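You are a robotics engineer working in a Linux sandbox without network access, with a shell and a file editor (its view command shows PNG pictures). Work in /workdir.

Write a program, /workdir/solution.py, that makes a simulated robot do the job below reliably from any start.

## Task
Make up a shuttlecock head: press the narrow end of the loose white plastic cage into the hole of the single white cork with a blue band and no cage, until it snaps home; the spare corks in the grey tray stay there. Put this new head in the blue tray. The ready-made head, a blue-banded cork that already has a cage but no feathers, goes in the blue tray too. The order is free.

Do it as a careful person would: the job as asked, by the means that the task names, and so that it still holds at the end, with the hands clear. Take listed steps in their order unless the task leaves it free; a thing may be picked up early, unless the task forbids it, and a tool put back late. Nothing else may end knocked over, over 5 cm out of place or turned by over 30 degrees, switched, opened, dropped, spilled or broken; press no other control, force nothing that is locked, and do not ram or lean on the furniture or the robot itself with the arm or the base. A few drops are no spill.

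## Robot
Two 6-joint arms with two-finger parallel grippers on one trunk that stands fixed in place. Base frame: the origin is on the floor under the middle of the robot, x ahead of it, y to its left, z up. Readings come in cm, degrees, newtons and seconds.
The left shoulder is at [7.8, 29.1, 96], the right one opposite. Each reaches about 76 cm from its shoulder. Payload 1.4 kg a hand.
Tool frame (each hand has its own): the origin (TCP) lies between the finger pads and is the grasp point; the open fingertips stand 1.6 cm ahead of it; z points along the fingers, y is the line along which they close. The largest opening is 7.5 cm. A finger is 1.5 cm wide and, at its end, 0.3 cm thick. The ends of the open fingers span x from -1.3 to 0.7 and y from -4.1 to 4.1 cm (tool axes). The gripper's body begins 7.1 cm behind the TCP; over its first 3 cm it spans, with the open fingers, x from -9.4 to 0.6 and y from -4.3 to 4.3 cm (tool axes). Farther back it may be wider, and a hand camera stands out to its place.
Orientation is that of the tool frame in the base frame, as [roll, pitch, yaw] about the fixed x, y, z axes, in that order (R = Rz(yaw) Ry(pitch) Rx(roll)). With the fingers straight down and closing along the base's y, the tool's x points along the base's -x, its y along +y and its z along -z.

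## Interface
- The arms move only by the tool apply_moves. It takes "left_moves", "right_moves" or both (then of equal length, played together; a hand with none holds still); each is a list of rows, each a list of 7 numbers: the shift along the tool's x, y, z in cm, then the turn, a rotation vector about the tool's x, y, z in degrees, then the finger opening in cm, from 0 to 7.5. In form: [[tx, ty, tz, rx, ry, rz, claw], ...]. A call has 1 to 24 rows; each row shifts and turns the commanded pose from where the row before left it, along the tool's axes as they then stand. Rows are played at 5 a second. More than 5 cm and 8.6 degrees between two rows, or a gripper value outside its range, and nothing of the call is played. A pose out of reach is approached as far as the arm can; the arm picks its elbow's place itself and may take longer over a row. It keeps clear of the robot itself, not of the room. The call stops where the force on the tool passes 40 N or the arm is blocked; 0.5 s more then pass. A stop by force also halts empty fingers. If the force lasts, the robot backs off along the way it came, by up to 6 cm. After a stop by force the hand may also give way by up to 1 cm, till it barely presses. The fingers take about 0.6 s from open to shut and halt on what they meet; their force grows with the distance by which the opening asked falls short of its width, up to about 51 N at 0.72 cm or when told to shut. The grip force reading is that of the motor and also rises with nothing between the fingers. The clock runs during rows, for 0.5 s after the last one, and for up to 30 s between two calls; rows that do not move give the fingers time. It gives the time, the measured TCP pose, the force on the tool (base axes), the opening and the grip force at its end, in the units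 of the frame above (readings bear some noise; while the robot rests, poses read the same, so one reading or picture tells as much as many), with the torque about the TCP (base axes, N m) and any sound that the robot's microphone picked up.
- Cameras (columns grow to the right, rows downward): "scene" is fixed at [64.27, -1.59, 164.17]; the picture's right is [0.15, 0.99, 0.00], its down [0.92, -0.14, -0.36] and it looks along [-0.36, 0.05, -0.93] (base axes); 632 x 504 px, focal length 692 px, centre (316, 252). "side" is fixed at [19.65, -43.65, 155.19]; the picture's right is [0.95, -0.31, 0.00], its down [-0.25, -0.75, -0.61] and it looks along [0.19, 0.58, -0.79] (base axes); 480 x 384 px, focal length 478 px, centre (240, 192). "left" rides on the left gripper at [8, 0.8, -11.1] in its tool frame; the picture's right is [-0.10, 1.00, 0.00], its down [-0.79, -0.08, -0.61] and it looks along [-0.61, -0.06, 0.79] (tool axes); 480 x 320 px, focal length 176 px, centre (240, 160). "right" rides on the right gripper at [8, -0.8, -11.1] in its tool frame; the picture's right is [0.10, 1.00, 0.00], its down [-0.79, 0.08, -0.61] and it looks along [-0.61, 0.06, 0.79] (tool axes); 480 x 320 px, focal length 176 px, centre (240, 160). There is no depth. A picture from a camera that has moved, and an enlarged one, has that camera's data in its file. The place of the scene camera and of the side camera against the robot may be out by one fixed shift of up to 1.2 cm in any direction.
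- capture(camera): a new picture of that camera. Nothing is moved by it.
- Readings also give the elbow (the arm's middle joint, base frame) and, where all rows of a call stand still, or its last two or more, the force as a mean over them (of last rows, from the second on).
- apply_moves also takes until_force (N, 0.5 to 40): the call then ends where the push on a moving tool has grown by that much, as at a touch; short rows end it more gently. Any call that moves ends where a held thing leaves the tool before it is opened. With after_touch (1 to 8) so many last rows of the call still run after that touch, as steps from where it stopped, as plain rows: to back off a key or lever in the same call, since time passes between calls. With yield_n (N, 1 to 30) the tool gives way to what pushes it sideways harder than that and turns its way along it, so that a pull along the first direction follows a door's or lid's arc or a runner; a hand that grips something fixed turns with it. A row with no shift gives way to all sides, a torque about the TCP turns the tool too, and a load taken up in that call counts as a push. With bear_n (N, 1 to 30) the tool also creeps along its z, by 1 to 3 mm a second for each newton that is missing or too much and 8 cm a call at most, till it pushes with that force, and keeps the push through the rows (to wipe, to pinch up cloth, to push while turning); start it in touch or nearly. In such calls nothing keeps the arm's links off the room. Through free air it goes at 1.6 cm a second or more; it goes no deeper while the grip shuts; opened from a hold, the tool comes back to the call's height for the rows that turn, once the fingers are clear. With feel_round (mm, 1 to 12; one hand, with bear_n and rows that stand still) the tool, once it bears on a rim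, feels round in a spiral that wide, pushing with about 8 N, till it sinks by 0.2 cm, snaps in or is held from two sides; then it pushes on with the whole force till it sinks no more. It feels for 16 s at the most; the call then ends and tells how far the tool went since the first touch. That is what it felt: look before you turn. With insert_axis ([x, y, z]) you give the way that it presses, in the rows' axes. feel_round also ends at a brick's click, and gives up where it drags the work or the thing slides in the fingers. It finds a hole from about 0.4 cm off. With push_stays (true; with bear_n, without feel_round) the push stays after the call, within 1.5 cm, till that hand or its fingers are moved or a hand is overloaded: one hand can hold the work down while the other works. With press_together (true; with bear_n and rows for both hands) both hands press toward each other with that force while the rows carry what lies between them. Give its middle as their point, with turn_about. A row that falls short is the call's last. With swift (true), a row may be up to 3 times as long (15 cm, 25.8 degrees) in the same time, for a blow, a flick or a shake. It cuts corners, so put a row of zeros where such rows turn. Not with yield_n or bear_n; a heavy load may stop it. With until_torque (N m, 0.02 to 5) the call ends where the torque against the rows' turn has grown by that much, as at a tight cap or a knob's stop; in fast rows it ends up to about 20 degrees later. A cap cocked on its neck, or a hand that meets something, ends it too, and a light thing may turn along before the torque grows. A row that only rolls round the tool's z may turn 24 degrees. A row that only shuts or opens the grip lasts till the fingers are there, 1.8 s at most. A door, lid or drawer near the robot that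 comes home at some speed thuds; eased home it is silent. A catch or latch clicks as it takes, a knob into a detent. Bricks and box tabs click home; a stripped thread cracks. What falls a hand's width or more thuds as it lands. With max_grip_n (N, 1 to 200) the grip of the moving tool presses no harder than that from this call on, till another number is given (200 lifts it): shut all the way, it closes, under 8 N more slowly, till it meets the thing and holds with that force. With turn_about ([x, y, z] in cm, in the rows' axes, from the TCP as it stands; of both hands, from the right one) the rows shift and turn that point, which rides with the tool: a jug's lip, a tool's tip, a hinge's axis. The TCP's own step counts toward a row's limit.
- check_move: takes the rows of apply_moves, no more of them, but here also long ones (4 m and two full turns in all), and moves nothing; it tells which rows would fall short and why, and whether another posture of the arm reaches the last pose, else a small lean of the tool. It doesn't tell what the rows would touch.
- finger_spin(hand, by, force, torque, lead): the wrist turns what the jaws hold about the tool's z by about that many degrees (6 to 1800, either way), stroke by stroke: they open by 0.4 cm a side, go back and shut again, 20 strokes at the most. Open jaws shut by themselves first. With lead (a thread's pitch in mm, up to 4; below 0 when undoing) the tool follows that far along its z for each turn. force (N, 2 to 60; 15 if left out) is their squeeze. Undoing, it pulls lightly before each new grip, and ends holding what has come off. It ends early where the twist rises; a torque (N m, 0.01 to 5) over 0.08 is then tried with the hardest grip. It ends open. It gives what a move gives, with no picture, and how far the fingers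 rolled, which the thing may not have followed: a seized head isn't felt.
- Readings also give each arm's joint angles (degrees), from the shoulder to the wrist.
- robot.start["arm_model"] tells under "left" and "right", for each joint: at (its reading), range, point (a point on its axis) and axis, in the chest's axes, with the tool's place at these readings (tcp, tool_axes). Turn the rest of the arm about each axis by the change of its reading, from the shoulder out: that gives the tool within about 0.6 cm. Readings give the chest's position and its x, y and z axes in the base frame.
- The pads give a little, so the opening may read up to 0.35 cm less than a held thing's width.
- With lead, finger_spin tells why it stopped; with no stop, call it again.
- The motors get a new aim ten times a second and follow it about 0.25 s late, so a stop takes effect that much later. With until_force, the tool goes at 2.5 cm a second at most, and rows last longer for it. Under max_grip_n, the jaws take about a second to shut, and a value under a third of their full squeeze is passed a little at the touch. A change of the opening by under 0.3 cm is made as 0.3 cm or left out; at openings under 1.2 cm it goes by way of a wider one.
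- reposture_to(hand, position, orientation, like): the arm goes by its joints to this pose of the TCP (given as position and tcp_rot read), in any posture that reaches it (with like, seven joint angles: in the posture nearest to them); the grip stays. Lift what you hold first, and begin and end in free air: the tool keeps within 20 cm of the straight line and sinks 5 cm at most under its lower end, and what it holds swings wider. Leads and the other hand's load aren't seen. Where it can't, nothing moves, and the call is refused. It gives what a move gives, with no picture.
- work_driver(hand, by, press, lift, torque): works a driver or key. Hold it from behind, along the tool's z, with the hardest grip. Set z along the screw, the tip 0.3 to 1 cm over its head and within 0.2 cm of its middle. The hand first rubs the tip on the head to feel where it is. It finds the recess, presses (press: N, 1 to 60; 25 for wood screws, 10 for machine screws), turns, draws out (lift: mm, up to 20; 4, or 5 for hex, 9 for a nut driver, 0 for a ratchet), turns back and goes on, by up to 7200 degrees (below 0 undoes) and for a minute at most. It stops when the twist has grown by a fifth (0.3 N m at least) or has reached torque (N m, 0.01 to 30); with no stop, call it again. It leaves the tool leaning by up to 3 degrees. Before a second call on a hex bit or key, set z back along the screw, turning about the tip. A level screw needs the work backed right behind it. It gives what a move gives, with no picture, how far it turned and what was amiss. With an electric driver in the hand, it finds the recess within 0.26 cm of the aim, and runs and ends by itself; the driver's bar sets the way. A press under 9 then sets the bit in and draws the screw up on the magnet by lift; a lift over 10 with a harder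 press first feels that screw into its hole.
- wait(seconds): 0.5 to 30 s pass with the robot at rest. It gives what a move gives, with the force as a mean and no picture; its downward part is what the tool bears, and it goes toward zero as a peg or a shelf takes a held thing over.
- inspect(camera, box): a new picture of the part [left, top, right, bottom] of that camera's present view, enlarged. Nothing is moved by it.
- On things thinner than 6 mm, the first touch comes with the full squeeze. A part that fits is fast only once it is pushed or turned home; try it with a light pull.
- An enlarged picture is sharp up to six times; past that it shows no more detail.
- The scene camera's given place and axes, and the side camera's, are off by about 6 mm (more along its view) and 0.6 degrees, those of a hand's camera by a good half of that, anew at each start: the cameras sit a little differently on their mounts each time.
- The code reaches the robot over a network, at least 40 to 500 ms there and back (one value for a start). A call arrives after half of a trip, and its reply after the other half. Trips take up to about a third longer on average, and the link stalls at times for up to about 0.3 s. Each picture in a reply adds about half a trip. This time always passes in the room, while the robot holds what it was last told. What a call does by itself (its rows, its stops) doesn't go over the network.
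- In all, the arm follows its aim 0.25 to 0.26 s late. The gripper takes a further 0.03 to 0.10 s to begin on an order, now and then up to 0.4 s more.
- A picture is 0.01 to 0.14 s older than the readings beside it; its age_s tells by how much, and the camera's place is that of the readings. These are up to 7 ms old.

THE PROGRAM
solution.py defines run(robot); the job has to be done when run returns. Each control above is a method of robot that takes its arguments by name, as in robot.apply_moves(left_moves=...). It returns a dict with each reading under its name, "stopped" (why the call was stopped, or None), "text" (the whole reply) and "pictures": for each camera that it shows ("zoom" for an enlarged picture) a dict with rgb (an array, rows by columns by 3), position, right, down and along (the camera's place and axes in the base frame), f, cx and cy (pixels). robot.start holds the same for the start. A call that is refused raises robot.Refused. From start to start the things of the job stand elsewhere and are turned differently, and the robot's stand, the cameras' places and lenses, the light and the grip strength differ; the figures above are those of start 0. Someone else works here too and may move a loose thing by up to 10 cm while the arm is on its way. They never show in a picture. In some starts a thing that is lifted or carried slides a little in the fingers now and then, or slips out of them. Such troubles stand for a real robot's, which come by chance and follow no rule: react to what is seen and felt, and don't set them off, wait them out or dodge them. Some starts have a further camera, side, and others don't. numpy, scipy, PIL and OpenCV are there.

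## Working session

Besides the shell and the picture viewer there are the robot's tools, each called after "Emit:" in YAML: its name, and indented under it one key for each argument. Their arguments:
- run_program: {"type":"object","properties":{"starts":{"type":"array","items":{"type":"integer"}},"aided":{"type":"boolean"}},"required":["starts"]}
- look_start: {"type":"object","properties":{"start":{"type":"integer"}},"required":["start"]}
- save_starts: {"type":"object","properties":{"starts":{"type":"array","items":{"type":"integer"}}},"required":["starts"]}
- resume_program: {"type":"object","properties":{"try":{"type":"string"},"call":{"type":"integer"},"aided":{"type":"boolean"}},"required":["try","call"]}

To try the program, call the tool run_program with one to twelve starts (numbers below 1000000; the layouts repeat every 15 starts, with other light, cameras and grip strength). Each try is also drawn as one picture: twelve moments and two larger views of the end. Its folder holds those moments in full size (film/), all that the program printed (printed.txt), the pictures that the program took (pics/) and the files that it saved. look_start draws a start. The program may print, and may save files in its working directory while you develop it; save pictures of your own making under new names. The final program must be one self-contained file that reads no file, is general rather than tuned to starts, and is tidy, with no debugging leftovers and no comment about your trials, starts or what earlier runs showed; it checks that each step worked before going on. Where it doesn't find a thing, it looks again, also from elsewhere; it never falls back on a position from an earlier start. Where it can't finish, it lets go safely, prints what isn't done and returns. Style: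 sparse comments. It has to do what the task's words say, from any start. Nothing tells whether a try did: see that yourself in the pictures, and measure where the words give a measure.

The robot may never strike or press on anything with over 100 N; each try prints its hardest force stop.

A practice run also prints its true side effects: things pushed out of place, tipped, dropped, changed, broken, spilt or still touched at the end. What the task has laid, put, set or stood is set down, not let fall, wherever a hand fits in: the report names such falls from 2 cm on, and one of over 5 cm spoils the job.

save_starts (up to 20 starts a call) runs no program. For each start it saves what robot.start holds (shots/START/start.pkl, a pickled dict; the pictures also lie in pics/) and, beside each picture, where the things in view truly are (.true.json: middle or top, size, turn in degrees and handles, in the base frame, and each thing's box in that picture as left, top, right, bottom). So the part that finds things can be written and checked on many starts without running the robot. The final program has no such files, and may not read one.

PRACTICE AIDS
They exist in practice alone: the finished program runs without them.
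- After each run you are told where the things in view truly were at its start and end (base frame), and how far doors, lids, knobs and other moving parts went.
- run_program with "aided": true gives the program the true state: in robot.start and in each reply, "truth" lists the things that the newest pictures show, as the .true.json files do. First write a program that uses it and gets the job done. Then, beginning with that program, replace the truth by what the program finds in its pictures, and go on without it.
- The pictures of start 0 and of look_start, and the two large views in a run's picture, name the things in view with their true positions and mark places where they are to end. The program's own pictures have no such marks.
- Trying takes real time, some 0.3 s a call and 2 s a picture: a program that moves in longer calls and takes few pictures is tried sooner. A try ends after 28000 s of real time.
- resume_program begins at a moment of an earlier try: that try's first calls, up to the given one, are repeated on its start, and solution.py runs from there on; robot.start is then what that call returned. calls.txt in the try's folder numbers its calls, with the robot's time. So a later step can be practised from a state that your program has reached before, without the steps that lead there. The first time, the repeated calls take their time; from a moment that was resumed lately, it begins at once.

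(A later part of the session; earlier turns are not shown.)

Emit:
run_program:
  starts: [7002,7003,7004,7017,7018,7019,7005,7009,7010,7011,7013,7015]

```text
start 7002: the program ran to its end; ended at 155 s after 129 calls; force stops 0; side effects: none; picture: runs/036_start7002/film.png
truly, at the start (base frame, cm): blue-banded cork middle [37.4, 6.2, 76.1], turned 110.0 degrees; heads tray middle [37.3, -26.3, 76.7], turned 47.0 degrees; head cork middle [57.3, 11.1, 76.3], turned 84.0 degrees; stalk frame middle [45.0, 15.0, 77.0], turned -90.0 degrees; stalk frame middle [57.6, 13.7, 76.6], turned 84.0 degrees; clear tape roll middle [57.7, -5.2, 75.7], turned -90.0 degrees; feather middle [46.7, 43.0, 76.1], turned -140.0 degrees; feather middle [46.0, 43.3, 75.2], turned -170.0 degrees; feather middle [47.7, 43.1, 76.2], turned -145.0 degrees; feather middle [46.2, 45.0, 75.2], turned -172.0 degrees; feather middle [61.9, -22.0, 75.2], turned -98.0 degrees; feather middle [44.1, 47.5, 76.1], turned -122.0 degrees; feather middle [50.0, 43.8, 75.9], turned 173.0 degrees; feather middle [47.7, 44.9, 76.0], turned 165.0 degrees; feather middle [45.3, 46.6, 75.3], turned -170.0 degrees; feather middle [46.9, 46.4, 76.8], turned 175.0 degrees
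truly, at the end (base frame, cm): blue-banded cork middle [35.0, -28.2, 76.7], turned 62.0 degrees; heads tray middle [37.3, -26.3, 76.7], turned 47.0 degrees; head cork middle [38.1, -24.8, 76.7], turned -84.0 degrees; feather middle [44.1, 47.5, 76.1], turned -122.0 degrees; stalk frame middle [33.1, -26.5, 77.1], turned -128.0 degrees; stalk frame middle [38.3, -27.4, 77.1], turned -84.0 degrees; feather middle [46.7, 43.0, 76.1], turned -140.0 degrees; feather middle [44.7, 47.7, 75.3], turned -168.0 degrees; feather middle [46.9, 46.4, 76.8], turned 175.0 degrees; feather middle [46.0, 43.3, 75.2], turned -170.0 degrees; feather middle [45.3, 46.6, 75.3], turned -170.0 degrees; feather middle [46.2, 45.0, 75.2], turned -172.0 degrees; feather middle [44.4, 49.6, 75.2], turned -174.0 degrees; feather middle [47.7, 43.1, 76.2], turned -145.0 degrees; feather middle [46.9, 48.2, 76.7], turned 157.0 degrees; feather middle [47.3, 45.5, 76.2], turned 126.0 degrees
The cage snapped home.
Both heads are in the blue tray.

start 7003: the program ran to its end; ended at 163 s after 127 calls; force stops 0; side effects: none; picture: runs/036_start7003/film.png
truly, at the start (base frame, cm): blue-banded cork middle [33.8, 1.3, 76.1], turned 96.0 degrees; heads tray middle [37.2, -11.3, 76.7], turned 9.0 degrees; head cork middle [57.3, 16.1, 76.3], turned 84.0 degrees; stalk frame middle [45.0, 20.0, 77.0], turned -90.0 degrees; stalk frame middle [57.6, 18.7, 76.6], turned 84.0 degrees; feather middle [46.6, 48.0, 76.1], turned -140.0 degrees; feather middle [47.6, 48.1, 76.2], turned -145.0 degrees; feather middle [45.9, 48.3, 75.2], turned -170.0 degrees; feather middle [46.2, 50.0, 75.2], turned -172.0 degrees; feather middle [44.0, 52.5, 76.1], turned -122.0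 degrees; feather middle [50.0, 48.8, 75.9], turned 173.0 degrees; feather middle [47.7, 49.9, 76.0], turned 165.0 degrees; feather middle [46.9, 51.4, 76.8], turned 175.0 degrees; feather middle [45.3, 51.6, 75.3], turned -170.0 degrees; feather middle [47.3, 50.5, 76.2], turned 126.0 degrees; clear tape roll middle [57.7, -0.1, 75.7], turned -90.0 degrees
truly, at the end (base frame, cm): blue-banded cork middle [43.1, -11.6, 76.7], turned -167.0 degrees; heads tray middle [37.2, -11.3, 76.7], turned 9.0 degrees; head cork middle [34.2, -11.1, 76.7], turned -79.0 degrees; feather middle [46.6, 48.0, 76.1], turned -140.0 degrees; feather middle [44.0, 52.5, 76.1], turned -122.0 degrees; feather middle [45.9, 48.3, 75.2], turned -170.0 degrees; feather middle [47.6, 48.1, 76.2], turned -145.0 degrees; feather middle [46.2, 50.0, 75.2], turned -172.0 degrees; feather middle [45.3, 51.6, 75.3], turned -170.0 degrees; feather middle [46.9, 51.4, 76.8], turned 175.0 degrees; feather middle [44.7, 52.7, 75.3], turned -168.0 degrees; feather middle [47.7, 49.9, 76.0], turned 165.0 degrees; feather middle [47.3, 50.5, 76.2], turned 126.0 degrees; feather middle [46.9, 53.2, 76.7], turned 157.0 degrees; feather middle [44.4, 54.6, 75.2], turned -174.0 degrees; feather middle [49.3, 51.5, 76.9], turned -175.0 degrees
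The cage snapped home.
Both heads are in the blue tray.

start 7004: the program ran to its end; ended at 320 s after 282 calls; force stops 0; side effects: none; picture: runs/036_start7004/film.png
truly, at the start (base frame, cm): blue-banded cork middle [46.5, 2.0, 76.1], turned 6.0 degrees; heads tray middle [46.6, -26.1, 76.7], turned -49.0 degrees; head cork middle [57.3, 6.1, 76.3], turned 84.0 degrees; stalk frame middle [45.0, 10.0, 77.0], turned -90.0 degrees; stalk frame middle [57.6, 8.7, 76.6], turned 84.0 degrees; feather middle [46.7, 38.0, 76.1], turned -140.0 degrees; feather middle [47.7, 38.1, 76.2], turned -145.0 degrees; feather middle [46.0, 38.3, 75.2], turned -170.0 degrees; feather middle [46.2, 40.0, 75.2], turned -172.0 degrees; feather middle [44.1, 42.5, 76.1], turned -122.0 degrees; feather middle [50.0, 38.8, 75.9], turned 173.0 degrees; feather middle [47.7, 39.9, 76.0], turned 165.0 degrees; feather middle [45.3, 41.6, 75.3], turned -170.0 degrees; feather middle [46.9, 41.4, 76.8], turned 175.0 degrees; feather middle [47.3, 40.5, 76.2], turned 126.0 degrees; feather middle [50.2, 39.9, 75.7], turned -177.0 degrees
truly, at the end (base frame, cm): blue-banded cork middle [49.8, -26.0, 76.7], turned 143.0 degrees; heads tray middle [46.3, -25.9, 76.7], turned -48.0 degrees; head cork middle [47.2, -22.4, 76.7], turned -128.0 degrees; feather middle [44.1, 42.5, 76.1], turned -122.0 degrees; feather middle [44.7, 42.7, 75.3], turned -168.0 degrees; feather middle [44.4, 44.6, 75.2], turned -174.0 degrees; feather middle [46.9, 41.4, 76.8], turned 175.0 degrees; feather middle [45.3, 41.6, 75.3], turned -170.0 degrees; feather middle [46.9, 43.2, 76.7], turned 157.0 degrees; feather middle [45.7, 45.0, 76.2], turned 153.0 degrees;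 feather middle [46.2, 40.0, 75.2], turned -172.0 degrees; feather middle [46.0, 38.3, 75.2], turned -170.0 degrees; feather middle [47.3, 40.5, 76.2], turned 126.0 degrees; feather middle [46.7, 38.0, 76.1], turned -140.0 degrees; feather middle [45.0, 47.5, 75.2], turned 167.0 degrees; feather middle [47.7, 39.9, 76.0], turned 165.0 degrees
The cage snapped home.
Both heads are in the blue tray.

start 7017: the program ran to its end; ended at 152 s after 120 calls; force stops 0; side effects: none; picture: runs/036_start7017/film.png
truly, at the start (base frame, cm): blue-banded cork middle [37.4, 6.2, 76.1], turned 110.0 degrees; heads tray middle [37.3, -26.3, 76.7], turned 47.0 degrees; head cork middle [57.3, 11.1, 76.3], turned 84.0 degrees; stalk frame middle [45.0, 15.0, 77.0], turned -90.0 degrees; stalk frame middle [57.6, 13.7, 76.6], turned 84.0 degrees; feather middle [46.6, 43.0, 76.1], turned -140.0 degrees; feather middle [47.6, 43.1, 76.2], turned -145.0 degrees; feather middle [45.9, 43.3, 75.2], turned -170.0 degrees; feather middle [46.2, 45.0, 75.2], turned -172.0 degrees; feather middle [50.0, 43.8, 75.9], turned 173.0 degrees; feather middle [44.0, 47.5, 76.1], turned -122.0 degrees; feather middle [47.7, 44.9, 76.0], turned 165.0 degrees; feather middle [46.9, 46.4, 76.8], turned 175.0 degrees; feather middle [47.3, 45.5, 76.2], turned 126.0 degrees; feather middle [49.3, 46.5, 76.9], turned -175.0 degrees; feather middle [44.7, 47.7, 75.3], turned -168.0 degrees
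truly, at the end (base frame, cm): blue-banded cork middle [35.0, -28.6, 76.7], turned 77.0 degrees; heads tray middle [37.3, -26.3, 76.7], turned 47.0 degrees; head cork middle [37.9, -24.6, 76.7], turned -1.0 degrees; stalk frame middle [33.1, -26.8, 77.1], turned -125.0 degrees; feather middle [44.0, 47.5, 76.1], turned -122.0 degrees; feather middle [46.6, 43.0, 76.1], turned -140.0 degrees; feather middle [45.9, 43.3, 75.2], turned -170.0 degrees; stalk frame middle [38.5, -27.1, 77.1], turned -1.0 degrees; feather middle [44.4, 49.6, 75.2], turned -174.0 degrees; feather middle [61.9, -22.0, 75.2], turned -98.0 degrees; feather middle [63.5, -21.7, 75.3], turned -85.0 degrees
The cage snapped home.
Both heads are in the blue tray.

start 7018: the program ran to its end; ended at 166 s after 140 calls; force stops 0; side effects: none; picture: runs/036_start7018/film.png
truly, at the start (base frame, cm): blue-banded cork middle [33.8, 1.3, 76.1], turned 96.0 degrees; heads tray middle [37.2, -11.3, 76.7], turned 9.0 degrees; head cork middle [57.3, 16.1, 76.3], turned 84.0 degrees; stalk frame middle [45.0, 20.0, 77.0], turned -90.0 degrees; stalk frame middle [57.6, 18.7, 76.6], turned 84.0 degrees; feather middle [46.7, 48.0, 76.1], turned -140.0 degrees; feather middle [47.7, 48.1, 76.2], turned -145.0 degrees; feather middle [46.0, 48.3, 75.2], turned -170.0 degrees; feather middle [46.2, 50.0, 75.2], turned -172.0 degrees; feather middle [50.0, 48.8, 75.9], turned 173.0 degrees; feather middle [44.1, 52.5, 76.1], turned -122.0 degrees; feather middle [47.7, 49.9, 76.0], turned 165.0 degrees; feather middle [45.3, 51.6, 75.3], turned -170.0 degrees; feather middle [46.9, 51.4, 76.8], turned 175.0 degrees; feather middle [47.3, 50.5, 76.2], turned 126.0 degrees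; feather middle [50.2, 49.9, 75.7], turned -177.0 degrees
truly, at the end (base frame, cm): blue-banded cork middle [41.2, -10.8, 76.7], turned -174.0 degrees; heads tray middle [37.2, -11.3, 76.7], turned 9.0 degrees; head cork middle [34.1, -12.1, 76.7], turned 44.0 degrees; feather middle [46.7, 48.0, 76.1], turned -140.0 degrees; feather middle [44.1, 52.5, 76.1], turned -122.0 degrees; feather middle [46.0, 48.3, 75.2], turned -170.0 degrees; feather middle [47.7, 48.1, 76.2], turned -145.0 degrees; feather middle [46.2, 50.0, 75.2], turned -172.0 degrees; feather middle [45.3, 51.6, 75.3], turned -170.0 degrees; feather middle [46.9, 51.4, 76.8], turned 175.0 degrees; feather middle [44.7, 52.7, 75.3], turned -168.0 degrees; feather middle [47.7, 49.9, 76.0], turned 165.0 degrees; feather middle [47.3, 50.5, 76.2], turned 126.0 degrees; feather middle [46.9, 53.2, 76.7], turned 157.0 degrees; feather middle [44.4, 54.6, 75.2], turned -174.0 degrees; feather middle [49.3, 51.5, 76.9], turned -175.0 degrees
The cage snapped home.
Both heads are in the blue tray.

start 7019: the program ran to its end; ended at 278 s after 234 calls; force stops 0; side effects: none; picture: runs/036_start7019/film.png
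truly, at the start (base frame, cm): blue-banded cork middle [46.5, 2.0, 76.1], turned 6.0 degrees; heads tray middle [46.6, -26.1, 76.7], turned -49.0 degrees; head cork middle [57.3, 6.1, 76.3], turned 84.0 degrees; feather middle [44.1, 42.5, 76.1], turned -122.0 degrees; feather middle [44.4, 44.6, 75.2], turned -174.0 degrees; feather middle [44.7, 42.7, 75.3], turned -168.0 degrees; feather middle [45.7, 45.0, 76.2], turned 153.0 degrees; feather middle [45.0, 47.5, 75.2], turned 167.0 degrees; feather middle [45.2, 49.1, 75.2], turned 178.0 degrees; feather middle [45.3, 41.6, 75.3], turned -170.0 degrees; feather middle [46.9, 43.2, 76.7], turned 157.0 degrees; feather middle [46.9, 41.4, 76.8], turned 175.0 degrees; feather middle [47.5, 45.4, 76.1], turned 178.0 degrees; feather middle [46.2, 40.0, 75.2], turned -172.0 degrees; feather middle [47.3, 40.5, 76.2], turned 126.0 degrees; feather middle [48.4, 44.3, 76.4], turned -154.0 degrees
truly, at the end (base frame, cm): blue-banded cork middle [45.7, -24.8, 76.7], turned 55.0 degrees; heads tray middle [46.4, -25.9, 76.7], turned -48.0 degrees; head cork middle [47.0, -29.1, 76.7], turned 37.0 degrees; feather middle [44.1, 42.5, 76.1], turned -122.0 degrees; feather middle [44.7, 42.7, 75.3], turned -168.0 degrees; feather middle [44.4, 44.6, 75.2], turned -174.0 degrees; feather middle [46.9, 41.4, 76.8], turned 175.0 degrees; feather middle [45.3, 41.6, 75.3], turned -170.0 degrees; feather middle [45.7, 45.0, 76.2], turned 153.0 degrees; feather middle [46.9, 43.2, 76.7], turned 157.0 degrees; feather middle [46.2, 40.0, 75.2], turned -172.0 degrees; feather middle [46.0, 38.3, 75.2], turned -170.0 degrees; feather middle [47.3, 40.5, 76.2], turned 126.0 degrees; feather middle [45.0, 47.5, 75.2], turned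 167.0 degrees; feather middle [46.7, 38.0, 76.1], turned -140.0 degrees; feather middle [48.4, 44.3, 76.4], turned -154.0 degrees
The cage snapped home.
Both heads are in the blue tray.

start 7005: the program ran to its end; ended at 238 s after 176 calls; force stops 0; side effects: none; picture: runs/036_start7005/film.png
truly, at the start (base frame, cm): blue-banded cork middle [52.7, 9.5, 76.1], turned 122.0 degrees; heads tray middle [37.2, -15.8, 76.7], turned 20.0 degrees; head cork middle [57.3, 16.1, 76.3], turned 84.0 degrees; stalk frame middle [45.0, 20.0, 77.0], turned -90.0 degrees; stalk frame middle [57.6, 18.7, 76.6], turned 84.0 degrees; feather middle [46.6, 48.0, 76.1], turned -140.0 degrees; feather middle [47.6, 48.1, 76.2], turned -145.0 degrees; feather middle [45.9, 48.3, 75.2], turned -170.0 degrees; feather middle [46.2, 50.0, 75.2], turned -172.0 degrees; feather middle [50.0, 48.8, 75.9], turned 173.0 degrees; feather middle [44.0, 52.5, 76.1], turned -122.0 degrees; feather middle [47.7, 49.9, 76.0], turned 165.0 degrees; feather middle [45.3, 51.6, 75.3], turned -170.0 degrees; feather middle [46.9, 51.4, 76.8], turned 175.0 degrees; feather middle [47.3, 50.5, 76.2], turned 126.0 degrees; feather middle [50.2, 49.9, 75.7], turned -177.0 degrees
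truly, at the end (base frame, cm): blue-banded cork middle [41.8, -16.1, 76.7], turned -155.0 degrees; heads tray middle [37.1, -15.7, 76.7], turned 20.0 degrees; head cork middle [34.3, -18.4, 76.7], turned -40.0 degrees; feather middle [46.6, 48.0, 76.1], turned -140.0 degrees; feather middle [44.0, 52.5, 76.1], turned -122.0 degrees; feather middle [45.9, 48.3, 75.2], turned -170.0 degrees; feather middle [47.6, 48.1, 76.2], turned -145.0 degrees; feather middle [46.2, 50.0, 75.2], turned -172.0 degrees; feather middle [45.3, 51.6, 75.3], turned -170.0 degrees; feather middle [46.9, 51.4, 76.8], turned 175.0 degrees; feather middle [44.7, 52.7, 75.3], turned -168.0 degrees; feather middle [47.3, 50.5, 76.2], turned 126.0 degrees; feather middle [47.7, 49.9, 76.0], turned 165.0 degrees; feather middle [46.9, 53.2, 76.7], turned 157.0 degrees; feather middle [44.4, 54.6, 75.2], turned -174.0 degrees; feather middle [49.3, 51.5, 76.9], turned -175.0 degrees
The cage snapped home.
Both heads are in the blue tray.

start 7009: the program ran to its end; ended at 296 s after 194 calls; force stops 0; side effects: none; picture: runs/036_start7009/film.png
truly, at the start (base frame, cm): blue-banded cork middle [59.6, 11.1, 76.1], turned 107.0 degrees; heads tray middle [39.7, -19.8, 76.7], turned 117.0 degrees; head cork middle [57.3, 16.1, 76.3], turned 84.0 degrees; stalk frame middle [45.0, 20.0, 77.0], turned -90.0 degrees; stalk frame middle [57.6, 18.7, 76.6], turned 84.0 degrees; clear tape roll middle [57.7, -0.2, 75.7], turned -90.0 degrees; feather middle [46.7, 48.0, 76.1], turned -140.0 degrees; feather middle [47.7, 48.1, 76.2], turned -145.0 degrees; feather middle [46.0, 48.3, 75.2], turned -170.0 degrees; feather middle [46.2, 50.0, 75.2], turned -172.0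 degrees; feather middle [61.9, -17.0, 75.2], turned -98.0 degrees; feather middle [44.1, 52.5, 76.1], turned -122.0 degrees; feather middle [50.0, 48.8, 75.9], turned 173.0 degrees; feather middle [47.7, 49.9, 76.0], turned 165.0 degrees; feather middle [45.3, 51.6, 75.3], turned -170.0 degrees; feather middle [46.9, 51.4, 76.8], turned 175.0 degrees
truly, at the end (base frame, cm): blue-banded cork middle [44.0, -24.0, 76.6], turned 112.0 degrees; heads tray middle [39.8, -20.0, 76.7], turned 117.0 degrees; head cork middle [40.6, -22.1, 76.7], turned 111.0 degrees; feather middle [46.7, 48.0, 76.1], turned -140.0 degrees; feather middle [44.1, 52.5, 76.1], turned -122.0 degrees; feather middle [46.0, 48.3, 75.2], turned -170.0 degrees; feather middle [47.7, 48.1, 76.2], turned -145.0 degrees; feather middle [46.2, 50.0, 75.2], turned -172.0 degrees; feather middle [45.3, 51.6, 75.3], turned -170.0 degrees; feather middle [46.9, 51.4, 76.8], turned 175.0 degrees; feather middle [44.7, 52.7, 75.3], turned -168.0 degrees; feather middle [47.7, 49.9, 76.0], turned 165.0 degrees; feather middle [47.3, 50.5, 76.2], turned 126.0 degrees; feather middle [46.9, 53.2, 76.7], turned 157.0 degrees; feather middle [44.4, 54.6, 75.2], turned -174.0 degrees; feather middle [49.3, 51.5, 76.9], turned -175.0 degrees
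The cage snapped home.
Both heads are in the blue tray.

start 7010: the program ran to its end; ended at 350 s after 269 calls; force stops 0; side effects: none; picture: runs/036_start7010/film.png
truly, at the start (base frame, cm): blue-banded cork middle [48.9, 1.5, 76.1], turned 36.0 degrees; heads tray middle [46.0, -23.0, 76.7], turned 46.0 degrees; head cork middle [57.3, 16.1, 76.3], turned 84.0 degrees; stalk frame middle [45.0, 20.0, 77.0], turned -90.0 degrees; stalk frame middle [57.6, 18.7, 76.6], turned 84.0 degrees; clear tape roll middle [57.7, -0.2, 75.7], turned -90.0 degrees; feather middle [61.9, -17.0, 75.2], turned -98.0 degrees; feather middle [63.5, -16.7, 75.3], turned -85.0 degrees; bare cork middle [64.4, 4.5, 76.3], turned -90.0 degrees; black-banded cork middle [65.4, 10.1, 76.2], turned -31.0 degrees; cork band middle [66.1, 9.6, 76.4], turned -31.0 degrees; feather middle [46.7, 48.0, 76.1], turned -140.0 degrees; feather middle [47.7, 48.1, 76.2], turned -145.0 degrees; feather middle [46.0, 48.3, 75.2], turned -170.0 degrees
truly, at the end (base frame, cm): blue-banded cork middle [48.4, -20.8, 76.6], turned 28.0 degrees; heads tray middle [46.0, -23.0, 76.7], turned 46.0 degrees; head cork middle [43.6, -25.7, 76.7], turned 40.0 degrees; feather middle [46.7, 48.0, 76.1], turned -140.0 degrees; feather middle [44.1, 52.5, 76.1], turned -122.0 degrees; feather middle [46.0, 48.3, 75.2], turned -170.0 degrees; feather middle [47.7, 48.1, 76.2], turned -145.0 degrees; feather middle [46.2, 50.0, 75.2], turned -172.0 degrees; feather middle [46.9, 51.4, 76.8], turned 175.0 degrees; feather middle [44.7, 52.7, 75.3], turned -168.0 degrees; feather middle [47.7, 49.9, 76.0], turned 165.0 degrees; feather middle [47.3, 50.5, 76.2], turned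 126.0 degrees; feather middle [46.9, 53.2, 76.7], turned 157.0 degrees; feather middle [44.4, 54.6, 75.2], turned -174.0 degrees; feather middle [49.3, 51.5, 76.9], turned -175.0 degrees; feather middle [50.0, 48.8, 75.9], turned 173.0 degrees
The cage snapped home.
Both heads are in the blue tray.

start 7011: the program ran to its end; ended at 357 s after 264 calls; force stops 0; side effects: none; picture: runs/036_start7011/film.png
truly, at the start (base frame, cm): blue-banded cork middle [44.3, -3.7, 76.1], turned 71.0 degrees; heads tray middle [53.6, -27.3, 76.7], turned -7.0 degrees; head cork middle [62.3, 11.1, 76.3], turned 84.0 degrees; stalk frame middle [50.0, 15.0, 77.0], turned -90.0 degrees; stalk frame middle [62.6, 13.7, 76.6], turned 84.0 degrees; clear tape roll middle [62.7, -5.2, 75.7], turned -90.0 degrees; feather middle [51.7, 43.0, 76.1], turned -140.0 degrees; feather middle [51.0, 43.3, 75.2], turned -170.0 degrees; feather middle [52.7, 43.1, 76.2], turned -145.0 degrees; feather middle [51.2, 45.0, 75.2], turned -172.0 degrees; feather middle [49.1, 47.5, 76.1], turned -122.0 degrees; feather middle [66.9, -22.0, 75.2], turned -98.0 degrees; feather middle [55.0, 43.8, 75.9], turned 173.0 degrees; feather middle [52.7, 44.9, 76.0], turned 165.0 degrees; feather middle [51.9, 46.4, 76.8], turned 175.0 degrees; feather middle [52.3, 45.5, 76.2], turned 126.0 degrees
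truly, at the end (base frame, cm): blue-banded cork middle [56.7, -29.4, 76.6], turned -30.0 degrees; heads tray middle [53.8, -27.3, 76.7], turned -7.0 degrees; head cork middle [49.7, -25.6, 76.7], turned 61.0 degrees; feather middle [49.1, 47.5, 76.1], turned -122.0 degrees; feather middle [49.7, 47.7, 75.3], turned -168.0 degrees; feather middle [50.3, 46.6, 75.3], turned -170.0 degrees; feather middle [51.0, 43.3, 75.2], turned -170.0 degrees; feather middle [51.7, 43.0, 76.1], turned -140.0 degrees; feather middle [49.4, 49.6, 75.2], turned -174.0 degrees; feather middle [51.9, 46.4, 76.8], turned 175.0 degrees; feather middle [51.2, 45.0, 75.2], turned -172.0 degrees; feather middle [51.9, 48.2, 76.7], turned 157.0 degrees; feather middle [52.7, 43.1, 76.2], turned -145.0 degrees; feather middle [50.7, 50.0, 76.2], turned 153.0 degrees; feather middle [52.3, 45.5, 76.2], turned 126.0 degrees; feather middle [52.7, 44.9, 76.0], turned 165.0 degrees
The cage snapped home.
Both heads are in the blue tray.

start 7013: the program ran to its end; ended at 194 s after 169 calls; force stops 0; side effects: none; picture: runs/036_start7013/film.png
truly, at the start (base frame, cm): blue-banded cork middle [30.8, 3.1, 76.1], turned 76.0 degrees; heads tray middle [45.2, -22.9, 76.7], turned 175.0 degrees; head cork middle [52.3, 16.1, 76.3], turned 84.0 degrees; stalk frame middle [40.0, 20.0, 77.0], turned -90.0 degrees; stalk frame middle [52.6, 18.7, 76.6], turned 84.0 degrees; clear tape roll middle [52.7, -0.1, 75.7], turned -90.0 degrees; feather middle [56.9, -17.0, 75.2], turned -98.0 degrees; feather middle [58.5, -16.7, 75.3], turned -85.0 degrees; black-banded cork middle [60.4, 10.1, 76.2], turned -31.0 degrees; bare cork middle [59.4, 4.6, 76.3], turned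 -90.0 degrees; cork band middle [61.1, 9.6, 76.4], turned -31.0 degrees; feather middle [41.6, 48.0, 76.1], turned -140.0 degrees; feather middle [42.6, 48.1, 76.2], turned -145.0 degrees; feather middle [40.9, 48.3, 75.2], turned -170.0 degrees; loose cork band middle [67.0, -14.1, 75.3], turned -85.0 degrees; round label middle [67.4, -9.3, 75.3], turned -95.0 degrees
truly, at the end (base frame, cm): blue-banded cork middle [42.3, -24.8, 76.7], turned 62.0 degrees; heads tray middle [44.6, -22.9, 76.7], turned 175.0 degrees; head cork middle [47.9, -25.3, 76.7], turned 55.0 degrees; feather middle [41.6, 48.0, 76.1], turned -140.0 degrees; feather middle [40.9, 48.3, 75.2], turned -170.0 degrees; feather middle [42.6, 48.1, 76.2], turned -145.0 degrees; feather middle [39.0, 52.5, 76.1], turned -122.0 degrees; feather middle [44.3, 51.5, 76.9], turned -175.0 degrees; feather middle [45.0, 48.8, 75.9], turned 173.0 degrees; feather middle [44.8, 51.2, 76.0], turned -170.0 degrees; feather middle [45.2, 49.9, 75.7], turned -177.0 degrees; feather middle [39.4, 54.6, 75.2], turned -174.0 degrees; stalk frame middle [40.1, -23.4, 77.1], turned -121.0 degrees; feather middle [45.2, 49.7, 75.5], turned 69.0 degrees; feather middle [40.0, 57.5, 75.2], turned 167.0 degrees; feather middle [40.2, 59.1, 75.2], turned 178.0 degrees
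The cage snapped home.
Both heads are in the blue tray.

start 7015: the program ran to its end; ended at 199 s after 130 calls; force stops 0; side effects: none; picture: runs/036_start7015/film.png
truly, at the start (base frame, cm): blue-banded cork middle [46.5, 14.4, 76.1], turned 74.0 degrees; heads tray middle [37.9, -13.5, 76.7], turned 116.0 degrees; head cork middle [57.3, 16.1, 76.3], turned 84.0 degrees; stalk frame middle [45.0, 20.0, 77.0], turned -90.0 degrees; stalk frame middle [57.6, 18.7, 76.6], turned 84.0 degrees; feather middle [46.6, 48.0, 76.1], turned -140.0 degrees; feather middle [47.6, 48.1, 76.2], turned -145.0 degrees; clear tape roll middle [57.7, -0.1, 75.7], turned -90.0 degrees; feather middle [45.9, 48.3, 75.2], turned -170.0 degrees; feather middle [46.2, 50.0, 75.2], turned -172.0 degrees; black-banded cork middle [65.4, 10.1, 76.2], turned -31.0 degrees; feather middle [50.0, 48.8, 75.9], turned 173.0 degrees; cork band middle [66.1, 9.6, 76.4], turned -31.0 degrees; feather middle [47.7, 49.9, 76.0], turned 165.0 degrees; feather middle [44.0, 52.5, 76.1], turned -122.0 degrees; bare cork middle [64.4, 4.6, 76.3], turned -90.0 degrees
truly, at the end (base frame, cm): blue-banded cork middle [36.4, -11.3, 76.7], turned 99.0 degrees; heads tray middle [37.7, -13.1, 76.7], turned 117.0 degrees; head cork middle [37.2, -16.8, 76.7], turned -44.0 degrees; feather middle [46.6, 48.0, 76.1], turned -140.0 degrees; feather middle [44.0, 52.5, 76.1], turned -122.0 degrees; feather middle [45.9, 48.3, 75.2], turned -170.0 degrees; feather middle [47.6, 48.1, 76.2], turned -145.0 degrees; feather middle [46.2, 50.0, 75.2], turned -172.0 degrees; feather middle [45.3, 51.6, 75.3], turned -170.0 degrees; feather middle [46.9, 51.4, 76.8],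 turned 175.0 degrees; feather middle [44.7, 52.7, 75.3], turned -168.0 degrees; feather middle [47.3, 50.5, 76.2], turned 126.0 degrees; feather middle [47.7, 49.9, 76.0], turned 165.0 degrees; feather middle [46.9, 53.2, 76.7], turned 157.0 degrees; feather middle [44.4, 54.6, 75.2], turned -174.0 degrees; feather middle [49.3, 51.5, 76.9], turned -175.0 degrees
The cage snapped home.
Both heads are in the blue tray.
```

```bash
cd /workdir && python3 ends2.py runs/036_start70* && cmp solution.py runs/036_start7002/solution.py && echo same && for r in runs/036_start70*; do echo $r: $(cat $r/printed.txt | tr '\n' '|'); done; grep -n -E 'truth|open\(|pickle|DEV|start [0-9]' solution.py
```

```text
same
runs/036_start7002: The cage snapped home.|Both heads are in the blue tray.|
runs/036_start7003: The cage snapped home.|Both heads are in the blue tray.|
runs/036_start7004: The cage snapped home.|Both heads are in the blue tray.|
runs/036_start7005: The cage snapped home.|Both heads are in the blue tray.|
runs/036_start7009: The cage snapped home.|Both heads are in the blue tray.|
runs/036_start7010: The cage snapped home.|Both heads are in the blue tray.|
runs/036_start7011: The cage snapped home.|Both heads are in the blue tray.|
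runs/036_start7013: The cage snapped home.|Both heads are in the blue tray.|
runs/036_start7015: The cage snapped home.|Both heads are in the blue tray.|
runs/036_start7017: The cage snapped home.|Both heads are in the blue tray.|
runs/036_start7018: The cage snapped home.|Both heads are in the blue tray.|
runs/036_start7019: The cage snapped home.|Both heads are in the blue tray.|
```

View /workdir/v/ends.png

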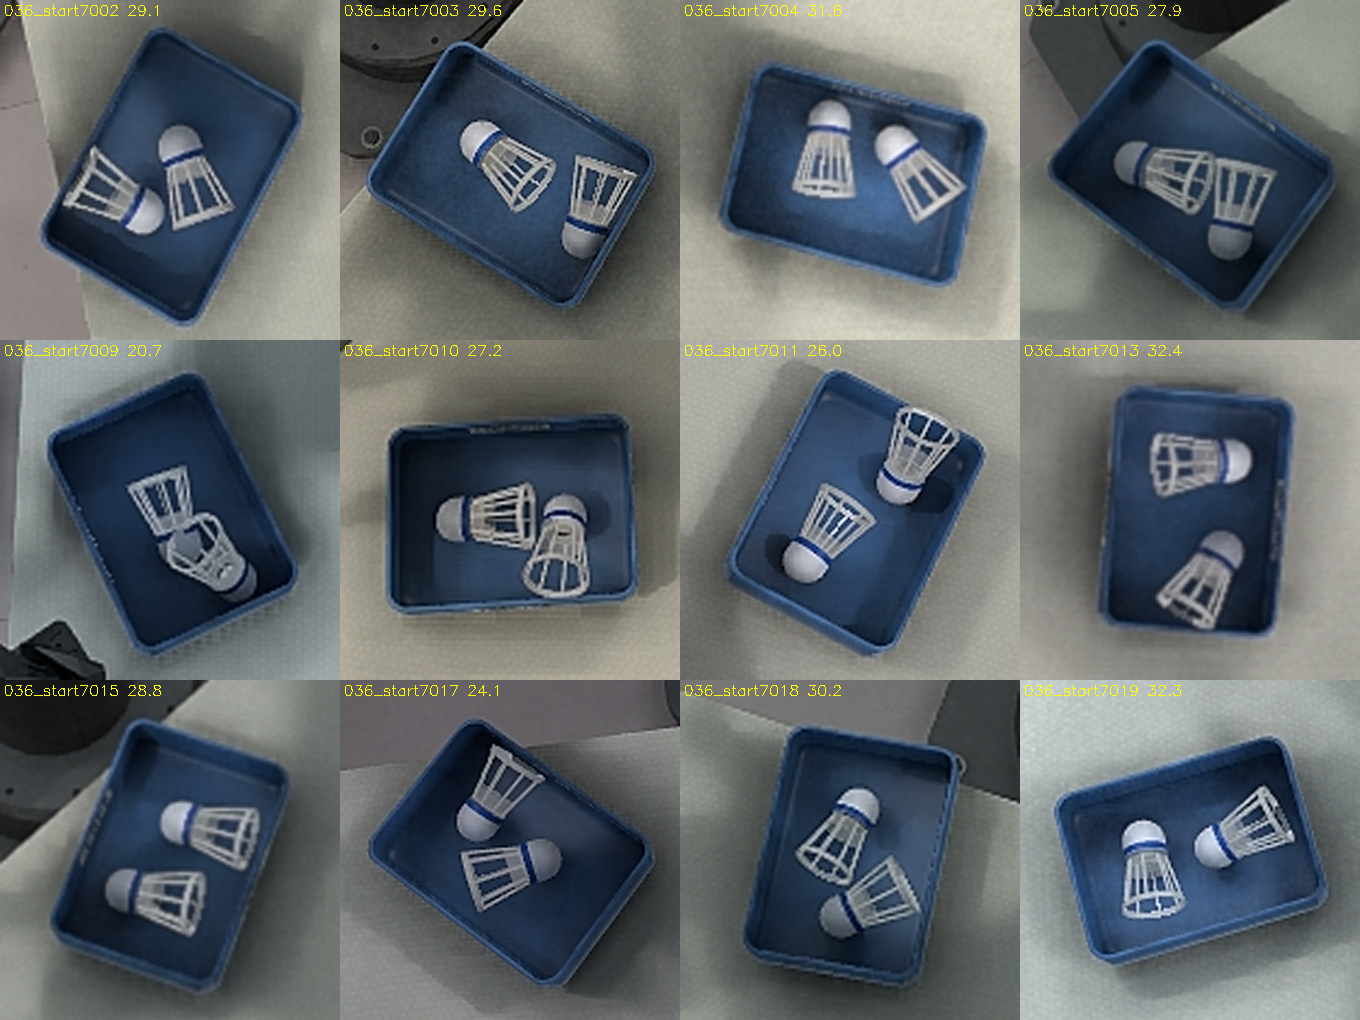

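View /workdir/runs/036_start7009/film.png

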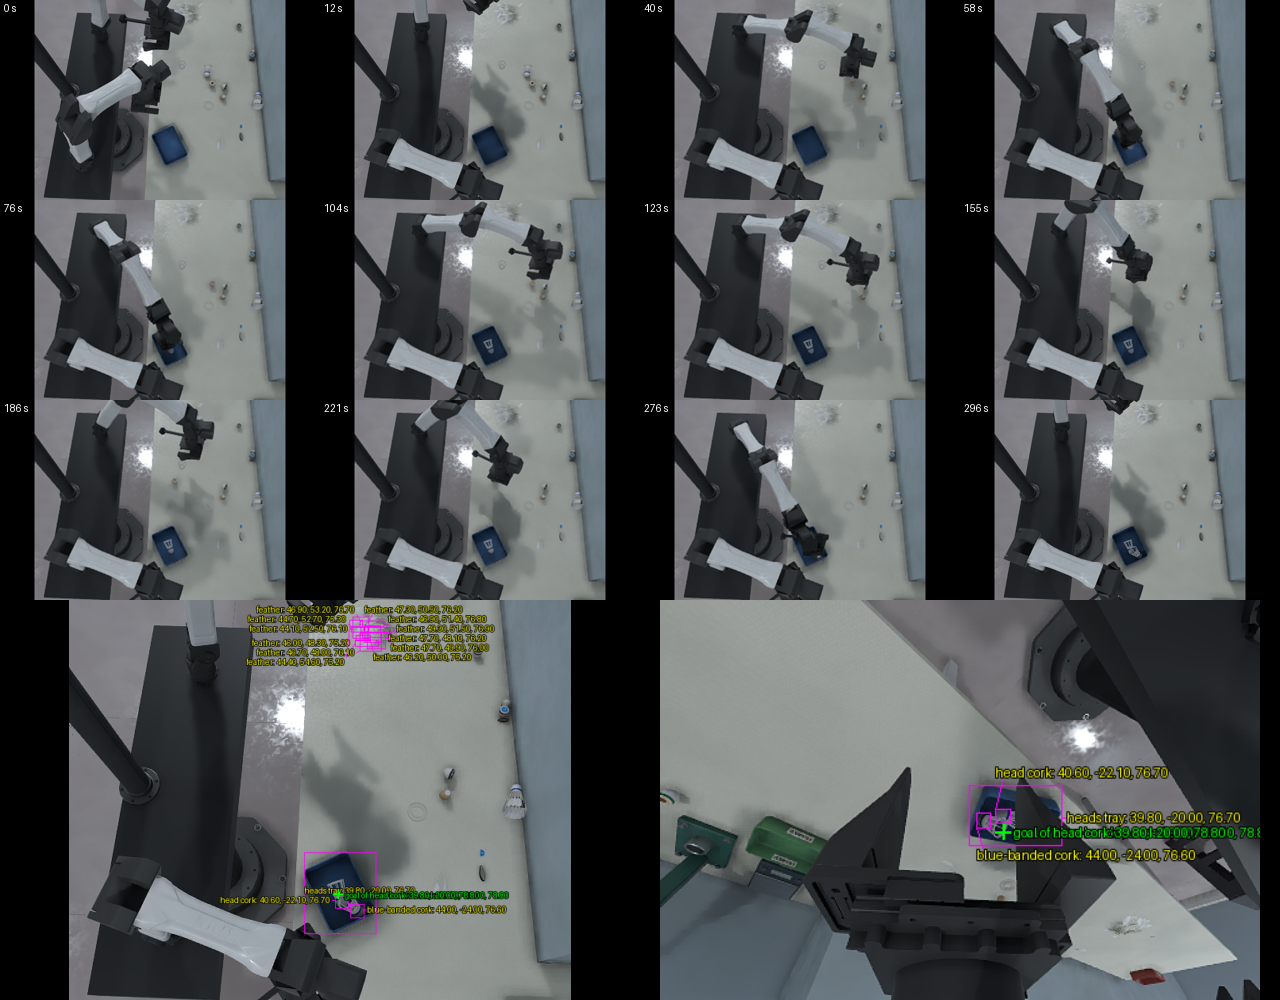

